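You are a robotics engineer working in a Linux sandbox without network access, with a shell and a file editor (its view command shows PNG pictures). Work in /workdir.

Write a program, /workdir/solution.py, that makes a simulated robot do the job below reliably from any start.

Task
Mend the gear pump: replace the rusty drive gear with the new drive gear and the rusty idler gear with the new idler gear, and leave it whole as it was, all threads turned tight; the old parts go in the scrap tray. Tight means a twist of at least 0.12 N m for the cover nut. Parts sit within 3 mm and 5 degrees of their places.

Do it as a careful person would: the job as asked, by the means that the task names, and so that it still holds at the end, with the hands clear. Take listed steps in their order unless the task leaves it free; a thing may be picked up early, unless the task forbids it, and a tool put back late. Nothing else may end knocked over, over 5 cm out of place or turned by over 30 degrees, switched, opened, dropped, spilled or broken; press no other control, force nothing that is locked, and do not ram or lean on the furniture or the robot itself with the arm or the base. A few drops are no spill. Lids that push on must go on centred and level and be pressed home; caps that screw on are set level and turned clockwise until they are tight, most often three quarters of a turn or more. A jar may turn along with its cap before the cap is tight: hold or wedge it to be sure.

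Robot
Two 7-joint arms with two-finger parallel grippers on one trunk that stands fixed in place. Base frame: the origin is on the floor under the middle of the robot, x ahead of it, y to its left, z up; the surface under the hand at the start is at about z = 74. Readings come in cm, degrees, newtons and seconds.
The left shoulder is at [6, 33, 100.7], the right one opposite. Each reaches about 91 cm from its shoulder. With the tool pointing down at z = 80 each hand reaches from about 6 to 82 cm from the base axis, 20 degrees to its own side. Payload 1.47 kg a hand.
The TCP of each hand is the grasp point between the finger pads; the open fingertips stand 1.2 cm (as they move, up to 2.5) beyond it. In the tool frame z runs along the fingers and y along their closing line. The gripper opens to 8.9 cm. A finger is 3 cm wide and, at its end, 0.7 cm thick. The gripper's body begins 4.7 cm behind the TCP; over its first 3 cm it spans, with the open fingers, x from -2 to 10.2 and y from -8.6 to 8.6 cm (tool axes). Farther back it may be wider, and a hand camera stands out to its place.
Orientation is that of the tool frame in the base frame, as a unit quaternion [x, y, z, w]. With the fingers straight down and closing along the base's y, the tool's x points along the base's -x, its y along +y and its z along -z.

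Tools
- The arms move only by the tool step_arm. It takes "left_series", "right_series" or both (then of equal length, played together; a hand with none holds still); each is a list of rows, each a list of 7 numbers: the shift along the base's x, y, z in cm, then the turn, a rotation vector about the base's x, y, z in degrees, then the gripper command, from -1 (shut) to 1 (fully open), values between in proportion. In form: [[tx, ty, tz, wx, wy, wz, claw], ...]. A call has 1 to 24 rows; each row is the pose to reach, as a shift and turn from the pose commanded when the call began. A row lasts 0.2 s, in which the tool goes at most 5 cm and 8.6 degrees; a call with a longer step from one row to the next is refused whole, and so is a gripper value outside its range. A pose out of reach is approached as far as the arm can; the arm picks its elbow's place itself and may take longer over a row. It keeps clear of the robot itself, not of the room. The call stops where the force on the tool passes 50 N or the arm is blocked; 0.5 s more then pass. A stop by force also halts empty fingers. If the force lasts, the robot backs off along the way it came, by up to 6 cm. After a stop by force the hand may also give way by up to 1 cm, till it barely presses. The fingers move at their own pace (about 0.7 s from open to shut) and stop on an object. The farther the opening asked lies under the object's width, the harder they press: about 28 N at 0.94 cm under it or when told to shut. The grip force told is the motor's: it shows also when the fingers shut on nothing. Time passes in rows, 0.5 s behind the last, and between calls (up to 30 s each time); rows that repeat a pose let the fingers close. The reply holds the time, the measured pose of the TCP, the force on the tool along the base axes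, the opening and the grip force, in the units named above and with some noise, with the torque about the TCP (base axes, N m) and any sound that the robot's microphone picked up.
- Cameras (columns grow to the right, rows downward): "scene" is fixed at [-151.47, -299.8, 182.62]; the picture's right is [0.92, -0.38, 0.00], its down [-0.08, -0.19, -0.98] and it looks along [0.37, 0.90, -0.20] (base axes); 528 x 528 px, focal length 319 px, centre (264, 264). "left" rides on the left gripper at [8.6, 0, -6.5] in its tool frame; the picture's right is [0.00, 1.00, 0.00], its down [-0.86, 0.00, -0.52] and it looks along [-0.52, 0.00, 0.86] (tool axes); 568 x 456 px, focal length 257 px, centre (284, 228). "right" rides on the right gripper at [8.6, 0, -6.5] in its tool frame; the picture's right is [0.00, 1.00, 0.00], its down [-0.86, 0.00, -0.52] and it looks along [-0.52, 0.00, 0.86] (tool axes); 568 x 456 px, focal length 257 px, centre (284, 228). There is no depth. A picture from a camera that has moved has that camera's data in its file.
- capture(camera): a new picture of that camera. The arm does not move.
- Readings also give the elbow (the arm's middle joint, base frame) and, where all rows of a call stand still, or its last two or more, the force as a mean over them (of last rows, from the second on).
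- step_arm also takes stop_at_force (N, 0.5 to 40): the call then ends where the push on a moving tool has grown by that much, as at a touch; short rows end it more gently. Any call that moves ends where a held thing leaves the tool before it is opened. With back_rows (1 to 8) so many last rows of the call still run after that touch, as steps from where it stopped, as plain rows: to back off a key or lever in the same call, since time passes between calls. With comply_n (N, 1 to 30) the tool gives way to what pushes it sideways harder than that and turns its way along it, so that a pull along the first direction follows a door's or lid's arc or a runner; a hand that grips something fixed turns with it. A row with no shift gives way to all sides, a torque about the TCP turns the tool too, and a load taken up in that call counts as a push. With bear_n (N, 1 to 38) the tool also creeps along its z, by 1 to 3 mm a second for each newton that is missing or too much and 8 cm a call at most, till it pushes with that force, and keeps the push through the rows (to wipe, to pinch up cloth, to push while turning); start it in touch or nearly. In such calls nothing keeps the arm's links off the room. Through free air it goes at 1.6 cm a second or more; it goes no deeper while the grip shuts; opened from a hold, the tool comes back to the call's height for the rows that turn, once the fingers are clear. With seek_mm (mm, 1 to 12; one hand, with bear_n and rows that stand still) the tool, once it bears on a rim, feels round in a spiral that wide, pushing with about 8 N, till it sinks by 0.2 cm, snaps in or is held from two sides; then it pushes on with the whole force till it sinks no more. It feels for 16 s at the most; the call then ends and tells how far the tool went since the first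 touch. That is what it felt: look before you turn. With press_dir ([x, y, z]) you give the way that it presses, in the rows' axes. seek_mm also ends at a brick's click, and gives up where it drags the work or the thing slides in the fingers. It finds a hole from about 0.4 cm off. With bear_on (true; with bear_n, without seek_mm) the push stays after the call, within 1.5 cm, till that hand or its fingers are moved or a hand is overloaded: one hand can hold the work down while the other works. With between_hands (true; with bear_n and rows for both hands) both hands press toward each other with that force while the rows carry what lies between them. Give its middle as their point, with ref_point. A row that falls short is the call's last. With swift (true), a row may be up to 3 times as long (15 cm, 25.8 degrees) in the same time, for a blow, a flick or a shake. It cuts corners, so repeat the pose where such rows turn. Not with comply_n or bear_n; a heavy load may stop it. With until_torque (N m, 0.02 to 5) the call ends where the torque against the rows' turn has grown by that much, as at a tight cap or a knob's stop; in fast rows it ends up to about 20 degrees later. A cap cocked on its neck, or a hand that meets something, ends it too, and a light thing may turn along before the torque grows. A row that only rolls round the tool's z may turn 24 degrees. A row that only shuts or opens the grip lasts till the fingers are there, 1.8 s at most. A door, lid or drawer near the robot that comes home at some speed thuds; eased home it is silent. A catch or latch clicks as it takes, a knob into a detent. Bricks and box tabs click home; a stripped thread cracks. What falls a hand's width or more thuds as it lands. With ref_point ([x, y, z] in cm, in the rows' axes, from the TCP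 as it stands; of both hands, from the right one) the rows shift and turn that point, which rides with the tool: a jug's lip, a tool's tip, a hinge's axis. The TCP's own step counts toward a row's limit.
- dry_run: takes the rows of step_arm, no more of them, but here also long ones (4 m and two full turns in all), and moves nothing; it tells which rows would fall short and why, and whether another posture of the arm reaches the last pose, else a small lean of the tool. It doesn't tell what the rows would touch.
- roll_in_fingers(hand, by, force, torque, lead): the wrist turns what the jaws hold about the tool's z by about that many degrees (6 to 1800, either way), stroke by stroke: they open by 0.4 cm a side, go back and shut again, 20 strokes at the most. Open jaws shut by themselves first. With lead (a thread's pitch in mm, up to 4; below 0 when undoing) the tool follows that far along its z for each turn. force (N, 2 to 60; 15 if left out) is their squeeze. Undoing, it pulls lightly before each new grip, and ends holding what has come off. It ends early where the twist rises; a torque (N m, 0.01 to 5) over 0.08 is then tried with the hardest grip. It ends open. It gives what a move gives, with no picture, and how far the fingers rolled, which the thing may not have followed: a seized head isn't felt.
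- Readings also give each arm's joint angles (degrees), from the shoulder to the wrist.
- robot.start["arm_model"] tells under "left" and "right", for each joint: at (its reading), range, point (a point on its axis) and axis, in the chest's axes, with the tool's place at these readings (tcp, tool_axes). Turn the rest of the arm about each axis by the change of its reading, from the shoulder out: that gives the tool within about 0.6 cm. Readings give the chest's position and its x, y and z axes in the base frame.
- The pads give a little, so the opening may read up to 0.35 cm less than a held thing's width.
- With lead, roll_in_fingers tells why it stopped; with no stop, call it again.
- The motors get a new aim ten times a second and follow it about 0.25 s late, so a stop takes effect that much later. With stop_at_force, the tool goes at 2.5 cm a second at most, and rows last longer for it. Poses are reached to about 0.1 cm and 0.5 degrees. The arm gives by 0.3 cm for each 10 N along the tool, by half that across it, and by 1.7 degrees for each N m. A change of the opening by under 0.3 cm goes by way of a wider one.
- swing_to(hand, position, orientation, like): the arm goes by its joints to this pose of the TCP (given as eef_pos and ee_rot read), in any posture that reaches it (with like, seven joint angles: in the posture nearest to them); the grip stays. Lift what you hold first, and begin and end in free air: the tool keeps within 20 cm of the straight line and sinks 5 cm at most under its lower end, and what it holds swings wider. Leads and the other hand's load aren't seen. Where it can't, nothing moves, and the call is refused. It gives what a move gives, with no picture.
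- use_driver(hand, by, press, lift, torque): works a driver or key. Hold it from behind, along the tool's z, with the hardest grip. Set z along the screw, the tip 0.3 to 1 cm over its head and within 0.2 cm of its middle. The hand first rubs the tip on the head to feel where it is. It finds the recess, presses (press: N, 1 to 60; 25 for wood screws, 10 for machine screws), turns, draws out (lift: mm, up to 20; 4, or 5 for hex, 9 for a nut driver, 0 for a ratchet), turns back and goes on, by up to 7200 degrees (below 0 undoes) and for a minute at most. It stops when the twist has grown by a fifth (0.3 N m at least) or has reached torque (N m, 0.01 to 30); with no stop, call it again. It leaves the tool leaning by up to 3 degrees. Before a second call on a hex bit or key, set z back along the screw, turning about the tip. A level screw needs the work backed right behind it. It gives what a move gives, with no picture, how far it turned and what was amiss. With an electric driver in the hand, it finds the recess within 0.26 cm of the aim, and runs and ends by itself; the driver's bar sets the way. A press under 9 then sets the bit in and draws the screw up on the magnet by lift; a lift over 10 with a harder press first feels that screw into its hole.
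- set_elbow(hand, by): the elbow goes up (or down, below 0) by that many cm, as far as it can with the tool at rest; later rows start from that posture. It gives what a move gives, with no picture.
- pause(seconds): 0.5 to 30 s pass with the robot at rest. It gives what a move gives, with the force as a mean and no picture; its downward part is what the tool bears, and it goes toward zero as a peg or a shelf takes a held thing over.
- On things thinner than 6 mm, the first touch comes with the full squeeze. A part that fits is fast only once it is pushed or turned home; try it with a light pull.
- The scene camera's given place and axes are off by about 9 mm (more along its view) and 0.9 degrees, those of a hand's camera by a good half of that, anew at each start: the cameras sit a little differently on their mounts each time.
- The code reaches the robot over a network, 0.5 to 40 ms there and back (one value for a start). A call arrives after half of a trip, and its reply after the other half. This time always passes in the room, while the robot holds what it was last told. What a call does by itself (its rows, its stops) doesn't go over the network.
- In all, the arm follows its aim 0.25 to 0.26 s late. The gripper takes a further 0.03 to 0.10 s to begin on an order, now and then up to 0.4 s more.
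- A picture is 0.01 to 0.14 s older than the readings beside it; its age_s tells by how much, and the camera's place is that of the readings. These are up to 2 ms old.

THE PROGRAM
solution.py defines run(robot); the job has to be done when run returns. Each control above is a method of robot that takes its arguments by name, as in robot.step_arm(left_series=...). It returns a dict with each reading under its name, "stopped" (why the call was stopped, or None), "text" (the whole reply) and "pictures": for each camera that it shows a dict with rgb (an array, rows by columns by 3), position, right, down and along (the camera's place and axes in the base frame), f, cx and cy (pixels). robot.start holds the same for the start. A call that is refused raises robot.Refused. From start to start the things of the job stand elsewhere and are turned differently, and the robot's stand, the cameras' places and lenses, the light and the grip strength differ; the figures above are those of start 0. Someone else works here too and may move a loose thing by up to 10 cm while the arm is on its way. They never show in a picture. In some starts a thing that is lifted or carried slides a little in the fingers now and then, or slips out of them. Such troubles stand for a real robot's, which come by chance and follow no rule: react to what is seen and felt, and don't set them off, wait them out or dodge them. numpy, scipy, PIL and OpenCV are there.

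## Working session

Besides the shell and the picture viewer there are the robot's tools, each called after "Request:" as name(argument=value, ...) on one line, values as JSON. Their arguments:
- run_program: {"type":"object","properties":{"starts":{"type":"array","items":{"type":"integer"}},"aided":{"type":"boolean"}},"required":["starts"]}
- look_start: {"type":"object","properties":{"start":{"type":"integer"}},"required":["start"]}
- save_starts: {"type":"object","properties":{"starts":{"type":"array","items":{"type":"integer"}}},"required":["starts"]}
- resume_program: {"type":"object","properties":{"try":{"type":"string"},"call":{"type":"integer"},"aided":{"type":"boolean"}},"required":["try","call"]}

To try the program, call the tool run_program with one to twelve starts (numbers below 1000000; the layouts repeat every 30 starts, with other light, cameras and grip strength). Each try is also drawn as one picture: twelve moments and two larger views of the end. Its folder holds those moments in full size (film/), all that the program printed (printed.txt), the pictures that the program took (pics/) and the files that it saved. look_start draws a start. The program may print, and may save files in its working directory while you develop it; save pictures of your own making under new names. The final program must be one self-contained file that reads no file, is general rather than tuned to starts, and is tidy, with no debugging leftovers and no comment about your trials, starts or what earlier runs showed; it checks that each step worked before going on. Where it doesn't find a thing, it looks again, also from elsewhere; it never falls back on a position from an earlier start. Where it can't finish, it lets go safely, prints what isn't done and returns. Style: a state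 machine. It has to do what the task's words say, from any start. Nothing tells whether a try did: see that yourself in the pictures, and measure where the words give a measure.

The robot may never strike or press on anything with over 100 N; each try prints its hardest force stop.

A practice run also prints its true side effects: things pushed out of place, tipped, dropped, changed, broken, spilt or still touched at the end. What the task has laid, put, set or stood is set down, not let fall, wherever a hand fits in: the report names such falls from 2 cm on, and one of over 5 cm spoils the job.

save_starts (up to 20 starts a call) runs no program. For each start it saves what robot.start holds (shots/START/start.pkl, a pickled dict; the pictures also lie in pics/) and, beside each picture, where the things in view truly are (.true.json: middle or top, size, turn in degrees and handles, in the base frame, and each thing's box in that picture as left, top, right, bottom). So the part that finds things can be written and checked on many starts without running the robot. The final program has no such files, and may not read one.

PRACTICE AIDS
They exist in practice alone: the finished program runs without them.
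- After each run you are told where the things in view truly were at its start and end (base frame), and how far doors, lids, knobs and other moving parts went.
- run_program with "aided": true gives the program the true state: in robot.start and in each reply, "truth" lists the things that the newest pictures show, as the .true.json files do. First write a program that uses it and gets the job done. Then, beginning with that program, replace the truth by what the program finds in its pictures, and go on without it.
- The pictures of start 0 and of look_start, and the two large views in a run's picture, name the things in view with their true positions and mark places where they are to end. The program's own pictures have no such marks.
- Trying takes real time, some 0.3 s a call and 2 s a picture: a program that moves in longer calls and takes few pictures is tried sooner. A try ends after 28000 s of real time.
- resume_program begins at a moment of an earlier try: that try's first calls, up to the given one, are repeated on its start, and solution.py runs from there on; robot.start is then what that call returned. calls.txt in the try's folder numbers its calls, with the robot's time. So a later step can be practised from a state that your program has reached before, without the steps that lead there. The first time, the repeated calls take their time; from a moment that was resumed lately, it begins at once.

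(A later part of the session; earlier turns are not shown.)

```bash
cd /workdir/dev; ls; wc -l p*.py; cat build.sh; cat ed.py; cat xs.py
```

```text
a1.py
a2.py
a3.py
ba.py
build.sh
cal.pkl
dbg.py
e1.py
e2.py
e3.py
e4.py
e5.py
e6.py
ed.py
fake.py
geo.py
k1.pkl
k18.pkl
k23.pkl
k27.pkl
k28.pkl
k37.pkl
k70.pkl
k8.pkl
layouts.pkl
lg.sh
lib0.py
mont.py
ortho.py
p0_head.py
p1_models.py
p2_vision.py
p3_find.py
p4_hand.py
p5_scene.py
p6_job.py
t1.py
t2.py
t3.py
t4.py
t40.py
t41.py
t42.py
t43.py
t44.py
t45.py
t46.py
t5.py
t50.py
t51.py
t52.py
t53.py
t6.py
t7.py
t8.py
t9.py
tr.py
tv.py
v1
v2
v3
x1.py
x2.py
xs.py
   84 p0_head.py
  220 p1_models.py
  223 p2_vision.py
  225 p3_find.py
  264 p4_hand.py
  185 p5_scene.py
  613 p6_job.py
 1814 total
#!/bin/bash
# usage: build.sh [final|dev] [state.b64] [extra.py]
cd /workdir/dev
cat p0_head.py p1_models.py p2_vision.py p3_find.py p4_hand.py p5_scene.py p6_job.py > ../solution.py
if [ "$1" != final ]; then cat dbg.py >> ../solution.py
  [ -n "$2" ] && [ "$2" != - ] && echo "BLOB='$(cat $2)'" >> ../solution.py
  [ -n "$3" ] && cat $3 >> ../solution.py
fi
cd /tmp && python3 -c "exec(compile(open('/workdir/solution.py').read(),'s','exec'))" && echo built
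def sub(f,a,b):
    s=open(f).read(); assert s.count(a)==1,(f,a,s.count(a)); open(f,'w').write(s.replace(a,b))
def between(f,a,b,new):
    s=open(f).read(); assert s.count(a)==1,(f,a,s.count(a)); i=s.index(a); j=s.index(b,i+len(a)) if b else len(s); open(f,'w').write(s[:i]+new+s[j:])
SLIP={'nut':0.3,'plate':0.3,'cover':0.3,'drive':0.35,'idler':0.35}; SEED=1; LIMIT=3400
```

```bash
cd /workdir/dev; cat p0_head.py p1_models.py p2_vision.py
```

```text
"""Mend the gear pump: swap both rusty gears for the new ones and close it up again.

Lengths are in cm, angles in degrees, forces in newtons. A pose is a 4 x 4 matrix.
"""
from collections import namedtuple
from copy import copy
from functools import cached_property, lru_cache

import cv2
import numpy as np
from scipy import ndimage
from scipy.optimize import least_squares
from scipy.spatial.transform import Rotation

# ------------------------------------------------------------------ geometry

X, Y, Z = np.eye(3)


def unit(v):
    v = np.asarray(v, float)
    return v / np.maximum(np.linalg.norm(v, axis=-1, keepdims=True), 1e-9)


def rot(vector):
    return Rotation.from_rotvec(vector, degrees=True).as_matrix()


def rotvec(matrix):
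    return Rotation.from_matrix(matrix[:3, :3]).as_rotvec(degrees=True)


def pose(place=(0, 0, 0), turn=np.eye(3)):
    out = np.eye(4)
    out[:3, :3], out[:3, 3] = turn, place
    return out


def inv(p):
    return pose(-p[:3, :3].T @ p[:3, 3], p[:3, :3].T)


def apply(p, points):
    return np.asarray(points, float) @ p[:3, :3].T + p[:3, 3]


def shifted(p, by):
    return pose(p[:3, 3] + by, p[:3, :3])


def nudged(p, step):
    """Shift and turn a pose about its own origin, along the axes of its parent frame."""
    return pose(p[:3, 3] + step[:3], rot(step[3:6]) @ p[:3, :3])


def spun(p, angle):
    """Turn a pose about its own z axis."""
    return p @ pose(turn=rot(Z * angle))


def heading(v):
    return float(np.degrees(np.arctan2(v[1], v[0])))


def compass(angle):
    return np.array([np.cos(np.radians(angle)), np.sin(np.radians(angle)), 0.0])


def angle_between(a, b):
    return float(np.degrees(np.arccos(np.clip(unit(a) @ unit(b), -1, 1))))


def wrap(angle, period=360.0):
    return (angle + period / 2) % period - period / 2


def flat_distance(a, b):
    return float(np.hypot(a[0] - b[0], a[1] - b[1]))


def swing(a, b):
    """The smallest rotation that takes direction a to direction b."""
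    return rot(unit(np.cross(a, b)) * angle_between(a, b))


# -------------------------------------------------------------- part models

def circle(radius, x=0.0, y=0.0, corners=36):
    a = np.linspace(0, 2 * np.pi, corners, endpoint=False)
    return np.c_[x + radius * np.cos(a), y + radius * np.sin(a)]


def rectangle(x0, x1, y0, y1):
    return np.array([[x0, y0], [x1, y0], [x1, y1], [x0, y1]], float)


def hull(*outlines):
    return cv2.convexHull(np.vstack(outlines).astype(np.float32))[:, 0].astype(float)


def outward(outline):
    side = np.roll(outline, -1, 0) - outline
    return unit(np.c_[side[:, 1], -side[:, 0]])


def resample(outline, spacing):
    """Evenly spaced points along a closed outline, with its direction at each."""
    loop = np.vstack([outline, outline[:1]])
    run = np.r_[0, np.cumsum(np.linalg.norm(np.diff(loop, axis=0), axis=1))]
    count = max(8, round(run[-1] / spacing))
    at = (np.arange(count) + 0.5) * run[-1] / count

    def along(s):
        return np.c_[np.interp(s % run[-1], run, loop[:, 0]), np.interp(s % run[-1], run, loop[:, 1])]

    chord = along(at + 0.07) - along(at - 0.07)
    straight = np.linalg.norm(chord, axis=1) > 0.125
    return along(at)[straight], unit(chord)[straight]


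class Prism:
    """An outline with holes, drawn out along z. Height zero makes it a painted mark."""
    CELL = 0.02

    def __init__(self, outline, z0, z1, holes=(), spacing=0.25, creased=False, rims=(0, 1)):
        self.outline, self.z0, self.z1, self.creased, self.spacing = outline, z0, z1, creased, spacing
        self.normals = outward(outline)
        self.envelope = cv2.approxPolyDP(hull(outline).astype(np.float32), 0.04, True)[:, 0].astype(float)
        self.facets = outward(self.envelope)
        rims = [(resample(o, spacing), z) for o in (outline, *holes) for z in {(z0, z1)[k] for k in rims}]
        self.points = np.vstack([np.c_[p, np.full(len(p), z)] for (p, _), z in rims])
        self.tangents = np.vstack([np.c_[t, np.zeros(len(t))] for (_, t), _ in rims])
        self.corner = outline.min(0) - 0.1
        size = np.ceil((outline.max(0) + 0.1 - self.corner) / self.CELL).astype(int)
        filled = np.zeros(size[::-1], np.uint8)
        for shape, value in [(outline, 1)] + [(h, 0) for h in holes]:
            cv2.fillPoly(filled, [np.round((shape - self.corner) / self.CELL).astype(np.int32)], value)
        self.solid = cv2.erode(filled, np.ones((5, 5), np.uint8)) > 0

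    @property
    def corners(self):
        return np.array([(x, y, z) for x, y in self.envelope for z in (self.z0, self.z1)])

    def distance(self, points):
        """About how far points lie outside the prism's envelope."""
        aside = (points[:, :2] @ self.facets.T - (self.facets * self.envelope).sum(1)).max(1)
        above = np.maximum(self.z0 - points[:, 2], points[:, 2] - self.z1)
        return np.hypot(aside.clip(0), above.clip(0)) + np.maximum(aside, above).clip(None, 0)

    def edges(self, eye):
        facing = np.einsum("ij,ij->i", self.normals, eye[:2] - self.outline) > 0
        upright = self.outline if self.creased else self.outline[facing != np.roll(facing, 1)]
        levels = np.arange(self.z0 + 0.15, self.z1 - 0.1, max(self.spacing, 0.25))
        sides = np.c_[np.repeat(upright, len(levels), 0), np.tile(levels, len(upright))]
        return np.vstack([self.points, sides]), np.vstack([self.tangents, np.tile(Z, (len(sides), 1))])

    def hides(self, points, eye):
        hidden = np.zeros(len(points), bool)
        if self.z1 - self.z0 < 0.08:
            return hidden
        ray = eye - points
        ray[np.abs(ray) < 1e-6] = 1e-6
        low = np.r_[self.corner, self.z0 + 0.03]
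        high = np.r_[self.outline.max(0), self.z1 - 0.03]
        a, b = (low - points) / ray, (high - points) / ray
        enter = np.minimum(a, b).max(1).clip(0, None)
        leave = np.maximum(a, b).min(1).clip(None, 1)
        k = np.flatnonzero(enter < leave)
        steps = enter[k, None] + (leave - enter)[k, None] * np.linspace(0.0, 1.0, 24)
        cells = ((points[k, None, :2] + steps[..., None] * ray[k, None, :2] - self.corner) / self.CELL + 0.5)
        cells = cells.astype(int).clip(0, np.array(self.solid.shape[::-1]) - 1)
        hidden[k] = self.solid[cells[..., 1], cells[..., 0]].any(1)
        return hidden


class Model:
    """A rigid part made of prisms. Screens hide edges but show none of their own.

    With elbow_room, edges of different prisms that look closer than so many pixels are left out.
    The hands keep clear of its solids, by an extra margin where its pose is only roughly known.
    """

    def __init__(self, prisms, screens=(), elbow_room=0.0, solids=(), margin=0.0):
        self.prisms, self.screens, self.elbow_room, self.margin = list(prisms), list(screens), elbow_room, margin
        self.solids = list(solids) or [p for p in self.prisms + self.screens if p.z1 > p.z0]
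        self.corners = np.vstack([p.corners for p in self.solids])

    def gap(self, points, limit):
        """How near the points come to the part, if that is less than the limit."""
        reach = limit + self.margin
        near = points[((points > self.corners.min(0) - reach) & (points < self.corners.max(0) + reach)).all(1)]
        return min([reach] + [p.distance(near).min() for p in self.solids if len(near)]) - self.margin

    def hides(self, points, eye):
        return np.any([p.hides(points, eye) for p in self.prisms + self.screens], axis=0)

    def edges(self, eye, focal):
        parts = [p.edges(eye) for p in self.prisms]
        points, tangents = map(np.vstack, zip(*parts))
        seen = ~self.hides(points, eye)
        if self.elbow_room:
            owner = np.concatenate([np.full(len(p), k) for k, (p, _) in enumerate(parts)])[seen]
            rays, runs = unit(points[seen] - eye), tangents[seen]
            gaps = focal * (rays[:, None] - rays[None])
            aside = np.abs(np.einsum("ijk,ik->ij", gaps, unit(np.cross(rays, runs))))
            near = (aside < self.elbow_room) & (np.linalg.norm(gaps, axis=2) < 2 * self.elbow_room)
            seen[seen] = ~(near & (owner[:, None] != owner[None])).any(1)
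        return points[seen], tangents[seen]


STUD_Y, BORE_Y = 5.8, 1.8
DECK_Z, STUD_Z = 6.5, 10.3
PLATE_H, COVER_H, NUT_H = 0.8, 1.6, 1.5
LID_Z = DECK_Z + PLATE_H + COVER_H
NUT_FLATS, PITCH = 1.7, 0.15
SHAFT_R, TEETH_R, TEETH_H, JOURNAL = 0.7, 2.05, 2.0, 2.9
FLANGE_W = 5.6
TRAY_H, TRAY_FLOOR = 3.45, 0.4


def flange(grown=0.0):
    """The outline that the pump's body, wear plate and cover share."""
    return hull(*(circle(r + grown, 0, s * y, 72)
                  for r, y in ((FLANGE_W / 2, BORE_Y), (1.3, STUD_Y)) for s in (1, -1)))


FLANGE = flange()
HEXAGON = circle(NUT_FLATS / np.sqrt(3), corners=6)
STUD_HOLES = [circle(0.63, 0, s * STUD_Y) for s in (1, -1)]
TOOTH = [(1.42, 0.19), (1.62, 0.21), (1.80, 0.19), (1.94, 0.14), (TEETH_R, 0.08)]
TEETH = np.array([(rot(Z * 30 * k) @ [np.sqrt(r * r - w * w), w, 0])[:2] for k in range(12)
                  for r, w in [(r, -w) for r, w in TOOTH] + TOOTH[::-1]])


def gear_model(foot, top, ends=True):
    """The origin is the middle of the teeth; z runs to the end that is up in the pump."""
    shafts = [Prism(circle(SHAFT_R), z0, z1, spacing=0.2, rims=rims)
              for z0, z1, rims in ((0.1 - foot, -TEETH_H / 2, [1]), (TEETH_H / 2, top - 0.1, [0]))]
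    tips = [Prism(circle(SHAFT_R - 0.05), z, z, spacing=0.2) for z in (0.05 - foot, top - 0.05) if ends]
    return Model([Prism(TEETH, -TEETH_H / 2, TEETH_H / 2, spacing=0.2), *shafts, *tips])


def pump_model():
    """The closed pump. The origin is on the bench, and y runs from the idler to the drive gear."""
    marks = [circle(0.48, x, y) for x in (-4.1, 4.1) for y in (-7.59, 7.59)]
    marks += [circle(0.76, -4.01, 2.07), rectangle(-4.73, -3.48, 3.13, 6.6)]
    return Model([Prism(rectangle(-4.92, 4.92, -8.46, 8.46), 0, 0, spacing=0.5),
                  Prism(rectangle(-5, 5, -8.49, 8.49), 0.92, 0.92, spacing=0.7),
                  *(Prism(m, 1.02, 1.02, spacing=0.3) for m in marks),
                  Prism(FLANGE, 1.0, 1.0, spacing=0.5),
                  Prism(flange(-0.04), LID_Z - 0.09, LID_Z - 0.09, spacing=0.4),
                  Prism(circle(1.02, 0, BORE_Y), LID_Z + 0.5, LID_Z + 0.5)],
                 [Prism(rectangle(-4.92, 4.92, -8.46, 8.46), 0, 0.92), Prism(flange(-0.03), 1.0, LID_Z - 0.1),
                  Prism(rectangle(-4.2, 4.2, -1.1, 1.1), 4.3, 6.45),
                  Prism(circle(0.8, 0, BORE_Y), LID_Z, LID_Z + 2.3),
                  *(Prism(circle(1.1, 0, s * STUD_Y), LID_Z, LID_Z + NUT_H) for s in (1, -1))], elbow_room=3.0)


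def body_model():
    """The pump without its loose parts."""
    pockets = [circle(2.2, 0, s * BORE_Y) for s in (1, -1)]
    return Model([Prism(FLANGE, DECK_Z - TEETH_H, DECK_Z, pockets)],
                 [Prism(FLANGE, 1.0, DECK_Z - TEETH_H), Prism(rectangle(-5, 5, -8.5, 8.5), 0, 1.0),
                  Prism(rectangle(-4.2, 4.2, -1.1, 1.1), 4.3, 6.45),
                  *(Prism(circle(0.5, 0, s * STUD_Y), DECK_Z, STUD_Z) for s in (1, -1))])


def leaflet_model():
    """The leaflet's board, with x running up from the middle of its lower edge."""
    panels = [rectangle(x0, x1, y, y + 10.1) for x0, x1 in ((0.85, 14.0), (14.0, 27.3))
              for y in (-20.2, -10.1, 0.0, 10.1)]
    marks = panels[::2] + [rectangle(4.0, 9.3, -19.8, -10.7), rectangle(0.1, 29.7, -21, 21)]
    return Model([Prism(m, 0, 0, spacing=0.8) for m in marks],
                 solids=[Prism(marks[-1], -5, 0), Prism(rectangle(2.5, 20, -21, 21), -17.5, -5)], margin=0.8)


def tray_model():
    rim = hull(*(circle(1.0, x, y) for x in (-5.45, 5.45) for y in (-7.9, 7.9)))
    walls = [rectangle(x, x + 0.4, -9, 9) for x in (-6.5, 6.1)] + [rectangle(-6.5, 6.5, y, y + 0.4) for y in (-9, 8.6)]
    return Model([Prism(rim, TRAY_H, TRAY_H, spacing=0.5), Prism(rim, 0, 0, spacing=1.0)],
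                 [Prism(w, 0, TRAY_H - 0.05) for w in walls] + [Prism(rim, 0, TRAY_FLOOR)], margin=0.1)


GEAR_TOP = {"drive": 5.6, "idler": 2.9}
GEAR_FOOT = TEETH_H / 2 + JOURNAL
MODELS = {
    "pump": pump_model(),
    "body": body_model(),
    "drive": gear_model(GEAR_FOOT, GEAR_TOP["drive"]),
    "idler": gear_model(GEAR_FOOT, GEAR_TOP["idler"]),
    "gear": gear_model(GEAR_TOP["idler"], GEAR_TOP["idler"], ends=False),
    "tray": tray_model(),
    "rack": Model([Prism(rectangle(-2.8, 2.8, -11.35, 11.35), 0, 3.5,
                         [circle(0.8, 0, y) for y in (-8.25, -2.75, 2.75, 8.25)], spacing=0.6, creased=True)],
                  [Prism(rectangle(-1.2, 1.2, -13.7, 13.7), 0, 0.5)], margin=0.1),
    "leaflet": leaflet_model(),
    "nut": Model([Prism(0.976 * HEXAGON, 0.035, NUT_H - 0.035, [circle(0.53)], spacing=0.15, creased=True)],
                 solids=[Prism(HEXAGON, 0, NUT_H)]),
    "plate": Model([Prism(FLANGE, 0, PLATE_H, STUD_HOLES + [circle(0.83, 0, s * BORE_Y) for s in (1, -1)])]),
    "cover": Model([Prism(FLANGE, 0, COVER_H, STUD_HOLES),
                    Prism(circle(1.05, 0, BORE_Y), COVER_H + 0.5, COVER_H + 0.5, spacing=0.15),
                    Prism(circle(1.03, 0, -BORE_Y), COVER_H + 0.1, COVER_H + 0.1)]),
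}


# ------------------------------------------------------------------- vision

CAMERA = pose((8.64, -0.03, -6.52), np.array([[0, 1, 0], [-0.856, 0, -0.517], [-0.517, 0, 0.856]]).T)
CAMERA[:3, :3] = rot(rotvec(CAMERA))


def fingertip(opening):
    """How far the fingertips stand beyond the tool's grasp point."""
    return float(np.interp(opening, [0, 2, 4, 5, 6, 7, 8, 8.9], [2.47, 2.5, 2.41, 2.29, 2.11, 1.88, 1.58, 1.24]))


def sample(image, uv):
    uv = np.asarray(uv, np.float32)
    flat = uv.reshape(-1, 2)
    padded = np.zeros((-(-max(len(flat), 1) // 256) * 256, 2), np.float32)
    padded[:len(flat)] = flat
    out = cv2.remap(image, padded.reshape(-1, 256, 2), None, cv2.INTER_LINEAR, borderMode=cv2.BORDER_REPLICATE)
    return out.reshape(-1, *image.shape[2:])[:len(flat)].reshape(*uv.shape[:-1], *image.shape[2:])


class Mount:
    """How a hand camera truly sits, relative to the place that the robot reports for it."""

    def __init__(self):
        self.error = np.eye(4)
        self.known = False


class View:
    """One picture of a hand camera."""
    BINS = 8

    def __init__(self, picture, mount, opening):
        self.rgb = np.ascontiguousarray(picture["rgb"])
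        self.smooth = cv2.GaussianBlur(self.rgb.astype(np.float32), (0, 0), 0.7)
        self.focal = picture["f"]
        self.centre = np.array([picture["cx"], picture["cy"]]) - 0.5
        axes = np.array([picture["right"], picture["down"], picture["along"]]).T
        self.reported = pose(picture["position"], rot(rotvec(axes)))
        self.tool = self.reported @ inv(CAMERA)
        self.mount, self.opening = mount, opening
        self.open_sky = self._beside_fingers()
        red, green, blue = np.moveaxis(np.log(cv2.GaussianBlur(self.smooth, (0, 0), 0.8) + 8), 2, 0)
        self.warmth, self.purple = red - blue, red + blue - 2 * green
        self.smooth *= 160 / max(np.percentile(self.smooth[..., 1][self.open_sky > 0], 70), 60)

    @property
    def camera(self):
        return self.reported @ self.mount.error

    def pixels(self, points):
        """Where points given in the camera's frame lie in the picture."""
        return self.focal * points[..., :2] / np.maximum(points[..., 2:], 0.5) + self.centre

    def project(self, points):
        return self.pixels(apply(inv(self.camera), points))

    def cast(self, uv, level):
        """Where the rays through pixels meet a level plane."""
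        uv = np.asarray(uv, float)
        rays = np.concatenate([(uv - self.centre) / self.focal, np.ones((*uv.shape[:-1], 1))], -1)
        rays = rays @ self.camera[:3, :3].T
        eye = self.camera[:3, 3]
        return eye + rays * (level - eye[2]) / np.minimum(rays[..., 2:], -0.05)

    def usable(self, uv):
        return sample(self.open_sky, uv) > 0

    def _beside_fingers(self):
        mask = np.full(self.rgb.shape[:2], 255, np.uint8)
        to_camera = inv(CAMERA @ self.mount.error)
        for block in finger_blocks(self.opening):
            corners = self.pixels(apply(to_camera, block))
            cv2.fillConvexPoly(mask, np.round(hull(corners)).astype(np.int32), 0)
        mask[[0, -1]], mask[:, [0, -1]], mask[-14:] = 0, 0, 0
        margin = 7 if self.mount.known else 21
        return (cv2.erode(mask, np.ones((margin, margin), np.uint8)) > 0).astype(np.uint8)

    @cached_property
    def wood(self):
        """The pixels that have the colour of the bench top."""
        likely = (self.open_sky > 0) & (self.warmth > 0.35) & (np.abs(self.purple) < 0.3)
        if not likely.any():
            return likely
        warmth, purple = np.median(self.warmth[likely]), np.median(self.purple[likely])
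        like = (self.warmth > 0.7 * warmth) & (np.abs(self.purple - purple * self.warmth / warmth) < 0.16)
        return like & (self.open_sky > 0)

    @cached_property
    def plain(self):
        """The pixels of bench-top colour that lie on no edge."""
        shade = cv2.GaussianBlur(np.log(self.smooth + 20), (0, 0), 0.9)
        slope = np.dstack([cv2.Sobel(shade, cv2.CV_32F, *d, scale=0.125) for d in ((1, 0), (0, 1))])
        return self.wood & (np.linalg.norm(slope, axis=2) < 0.07)

    def covered(self, things, margin):
        """The pixels that lie on or near these things."""
        mask = np.zeros(self.rgb.shape[:2], np.uint8)
        for model, where in things:
            for solid in model.solids:
                uv = self.project(apply(where, solid.corners))
                cv2.fillConvexPoly(mask, np.round(hull(uv)).astype(np.int32), 1)
        return cv2.dilate(mask, np.ones((2 * margin + 1, 2 * margin + 1), np.uint8)) > 0

    def apart_from(self, things):
        """The same picture with these things blanked out."""
        rest = copy(self)
        rest.open_sky = self.open_sky * ~self.covered(things, 3)
        return rest

    @lru_cache(maxsize=12)
    def responses(self, blur):
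        """For each edge direction, how much a pixel looks like it lies on such an edge (0 on average)."""
        gx, gy = (cv2.Sobel(self.smooth, cv2.CV_32F, *d, scale=0.125) for d in ((1, 0), (0, 1)))
        xx, yy, xy = (gx * gx).sum(2), (gy * gy).sum(2), (gx * gy).sum(2)
        twice = np.arctan2(2 * xy, xx - yy)
        strength = (xx + yy) / (xx + yy + 7.0 ** 2) * self.open_sky
        agree = (np.cos(twice - 2 * np.pi * k / self.BINS) for k in range(self.BINS))
        return np.array([cv2.GaussianBlur((strength * a).astype(np.float32), (0, 0), blur) for a in agree], np.float16)

    def outline(self, model, placed, others=()):
        """The model's visible edge points, with their pixels and the edge's normal there."""
        to_camera = inv(self.camera) @ placed
        points, tangents = model.edges(inv(to_camera)[:3, 3], self.focal)
        seen = apply(to_camera, points)[:, 2] > 2
        for other, where in others:
            local = inv(where) @ placed
            seen &= ~other.hides(apply(local, points), apply(inv(where), self.camera[:3, 3]))
        uv = self.pixels(apply(to_camera, points))
        run = unit(self.pixels(apply(to_camera, points + 0.01 * tangents)) - uv)
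        return points[seen], uv[seen], np.c_[-run[seen, 1], run[seen, 0]]

    def nearest_edges(self, uv, normals, reach):
        """Along each normal, the offset of the best edge within reach, and its quality from 0 to 1."""
        s = np.arange(-reach - 1.0, reach + 1.01, 0.5)
        across = np.c_[-normals[:, 1], normals[:, 0]]
        line = uv[:, None] + s[None, :, None] * normals[:, None]
        left, middle, right = (sample(self.smooth, line + k * across[:, None]) for k in (-1, 0, 1))
        profile = (left + middle + right) / 3
        slope = np.linalg.norm(profile[:, 2:] - profile[:, :-2], axis=2)
        skew = np.linalg.norm(right - left, axis=2)[:, 2:-2] / 2
        before, here, after = slope[:, :-2], slope[:, 1:-1], slope[:, 2:]
        quality = here ** 2 / (here ** 2 + 6.0 ** 2 + 4 * skew ** 2) * ((here >= before) & (here > after))
        worth = quality * here ** 0.25 * np.exp(-0.5 * (s[2:-2] / (0.7 * reach)) ** 2)
        k, best = np.arange(len(uv)), worth.argmax(1)
        bend = np.minimum(before[k, best] - 2 * here[k, best] + after[k, best], -1e-6)
        offset = s[2:-2][best] + (0.25 * (before[k, best] - after[k, best]) / bend).clip(-0.25, 0.25)
        return offset, quality[k, best] * self.usable(uv) * self.usable(uv + offset[:, None] * normals)


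def finger_blocks(opening):
    """Convex blocks that enclose each finger and its links, in the tool's frame."""
    gap, tip = opening / 2, fingertip(opening)
    sections = [[(gap, gap + 0.6, 1.1, tip), (gap, gap + 0.65, 1.5, tip - 0.7), (gap, gap + 0.7, 1.5, tip - 5.6)],
                [(gap + 0.5, gap + 1.15, 1.2, tip - 1.7), (gap + 0.5, gap + 1.3, 1.2, tip - 5.6)],
                [(gap + 0.7, gap + 1.8, 1.4, tip - 4.5), (gap + 0.5, gap + 2.2, 1.4, tip - 5.6),
                 (1.2 + 0.33 * gap, 0.45 * gap + 5.6, 1.4, -6.5)]]
    return [np.array([(sx * x, side * y, z) for y0, y1, x, z in section for y in (y0, y1) for sx in (1, -1)])
            for section in sections for side in (1, -1)]


def adjust(model, views, place, slack, reaches, others=(), first=0.0):
    """Find the numbers q for which the model at place(q, view) lies on the pictures' edges.

    slack tells how far each number may be from 0. Returns q and the share of edges that agree.
    """
    slack = np.asarray(slack, float)
    q = np.zeros(len(slack)) + first
    steps = np.diag(np.minimum(slack, 1.0) * 1e-3)
    for reach in reaches:
        matches = []
        for view in views:
            points, uv, normals = view.outline(model, place(q, view), others)
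            offset, quality = view.nearest_edges(uv, normals, reach)
            k = quality > 0.15
            matches.append((view, points[k], uv[k] + offset[k, None] * normals[k], normals[k], quality[k]))

        def misses(at):
            return np.concatenate([((v.pixels(apply(inv(v.camera) @ place(at, v), p)) - goal) * n).sum(1)
                                   for v, p, goal, n, _ in matches])

        quality = np.concatenate([m[4] for m in matches])
        miss = misses(q)
        slopes = np.stack([(misses(q + d) - miss) / d.sum() for d in steps], 1)
        change = np.zeros(len(q))
        for _ in range(4):
            weight = quality / (1 + ((miss + slopes @ change) / (0.3 * reach)) ** 2) ** 2
            normal = slopes.T @ (slopes * weight[:, None]) + np.diag(slack ** -2.0)
            change = -np.linalg.solve(normal, slopes.T @ (weight * miss) + q / slack ** 2)
        q = q + change
    return q, agreement(model, views, lambda view: place(q, view), others)


def agreement(model, views, place, others=()):
    """The share of the model's visible edges that the pictures confirm."""
    good, count = 0.0, 0.0
    for view in views:
        _, uv, normals = view.outline(model, place(view), others)
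        offset, quality = view.nearest_edges(uv, normals, 2.0)
        good += (quality * np.exp(-0.5 * (offset / 0.9) ** 2)).sum()
        count += view.usable(uv).sum() + 0.1 * len(uv)
    return good / max(count, 20.0)


FREE = (1.0, 1.0, 1.0, 10.0, 10.0, 10.0)
LEVEL = (1.0, 1.0, 0.02, 0.05, 0.05, 10.0)
SEATED = (0.03, 0.03, 0.5, 0.3, 0.3, 10.0)


def fit(model, views, start, slack=FREE, reaches=(4, 3, 2, 2, 1.5), others=(), held=False):
    """Refine a part's pose: in the base frame, or in the tool's frame if it is held."""
    def place(q, view):
        return view.tool @ nudged(start, q) if held else nudged(start, q)

    q, score = adjust(model, views, place, slack, reaches, others)
    return nudged(start, q), score


def best_fit(model, views, starts, slack, others=(), held=False):
    """The best of the fits from several starts, with a slight preference for the first."""
    found = [fit(model, views, start, slack, (3, 2, 2, 1.5), others, held) for start in starts]
    return max(found, key=lambda f: f[1] + (0.05 if held else 0.02) * (f is found[0]))
```

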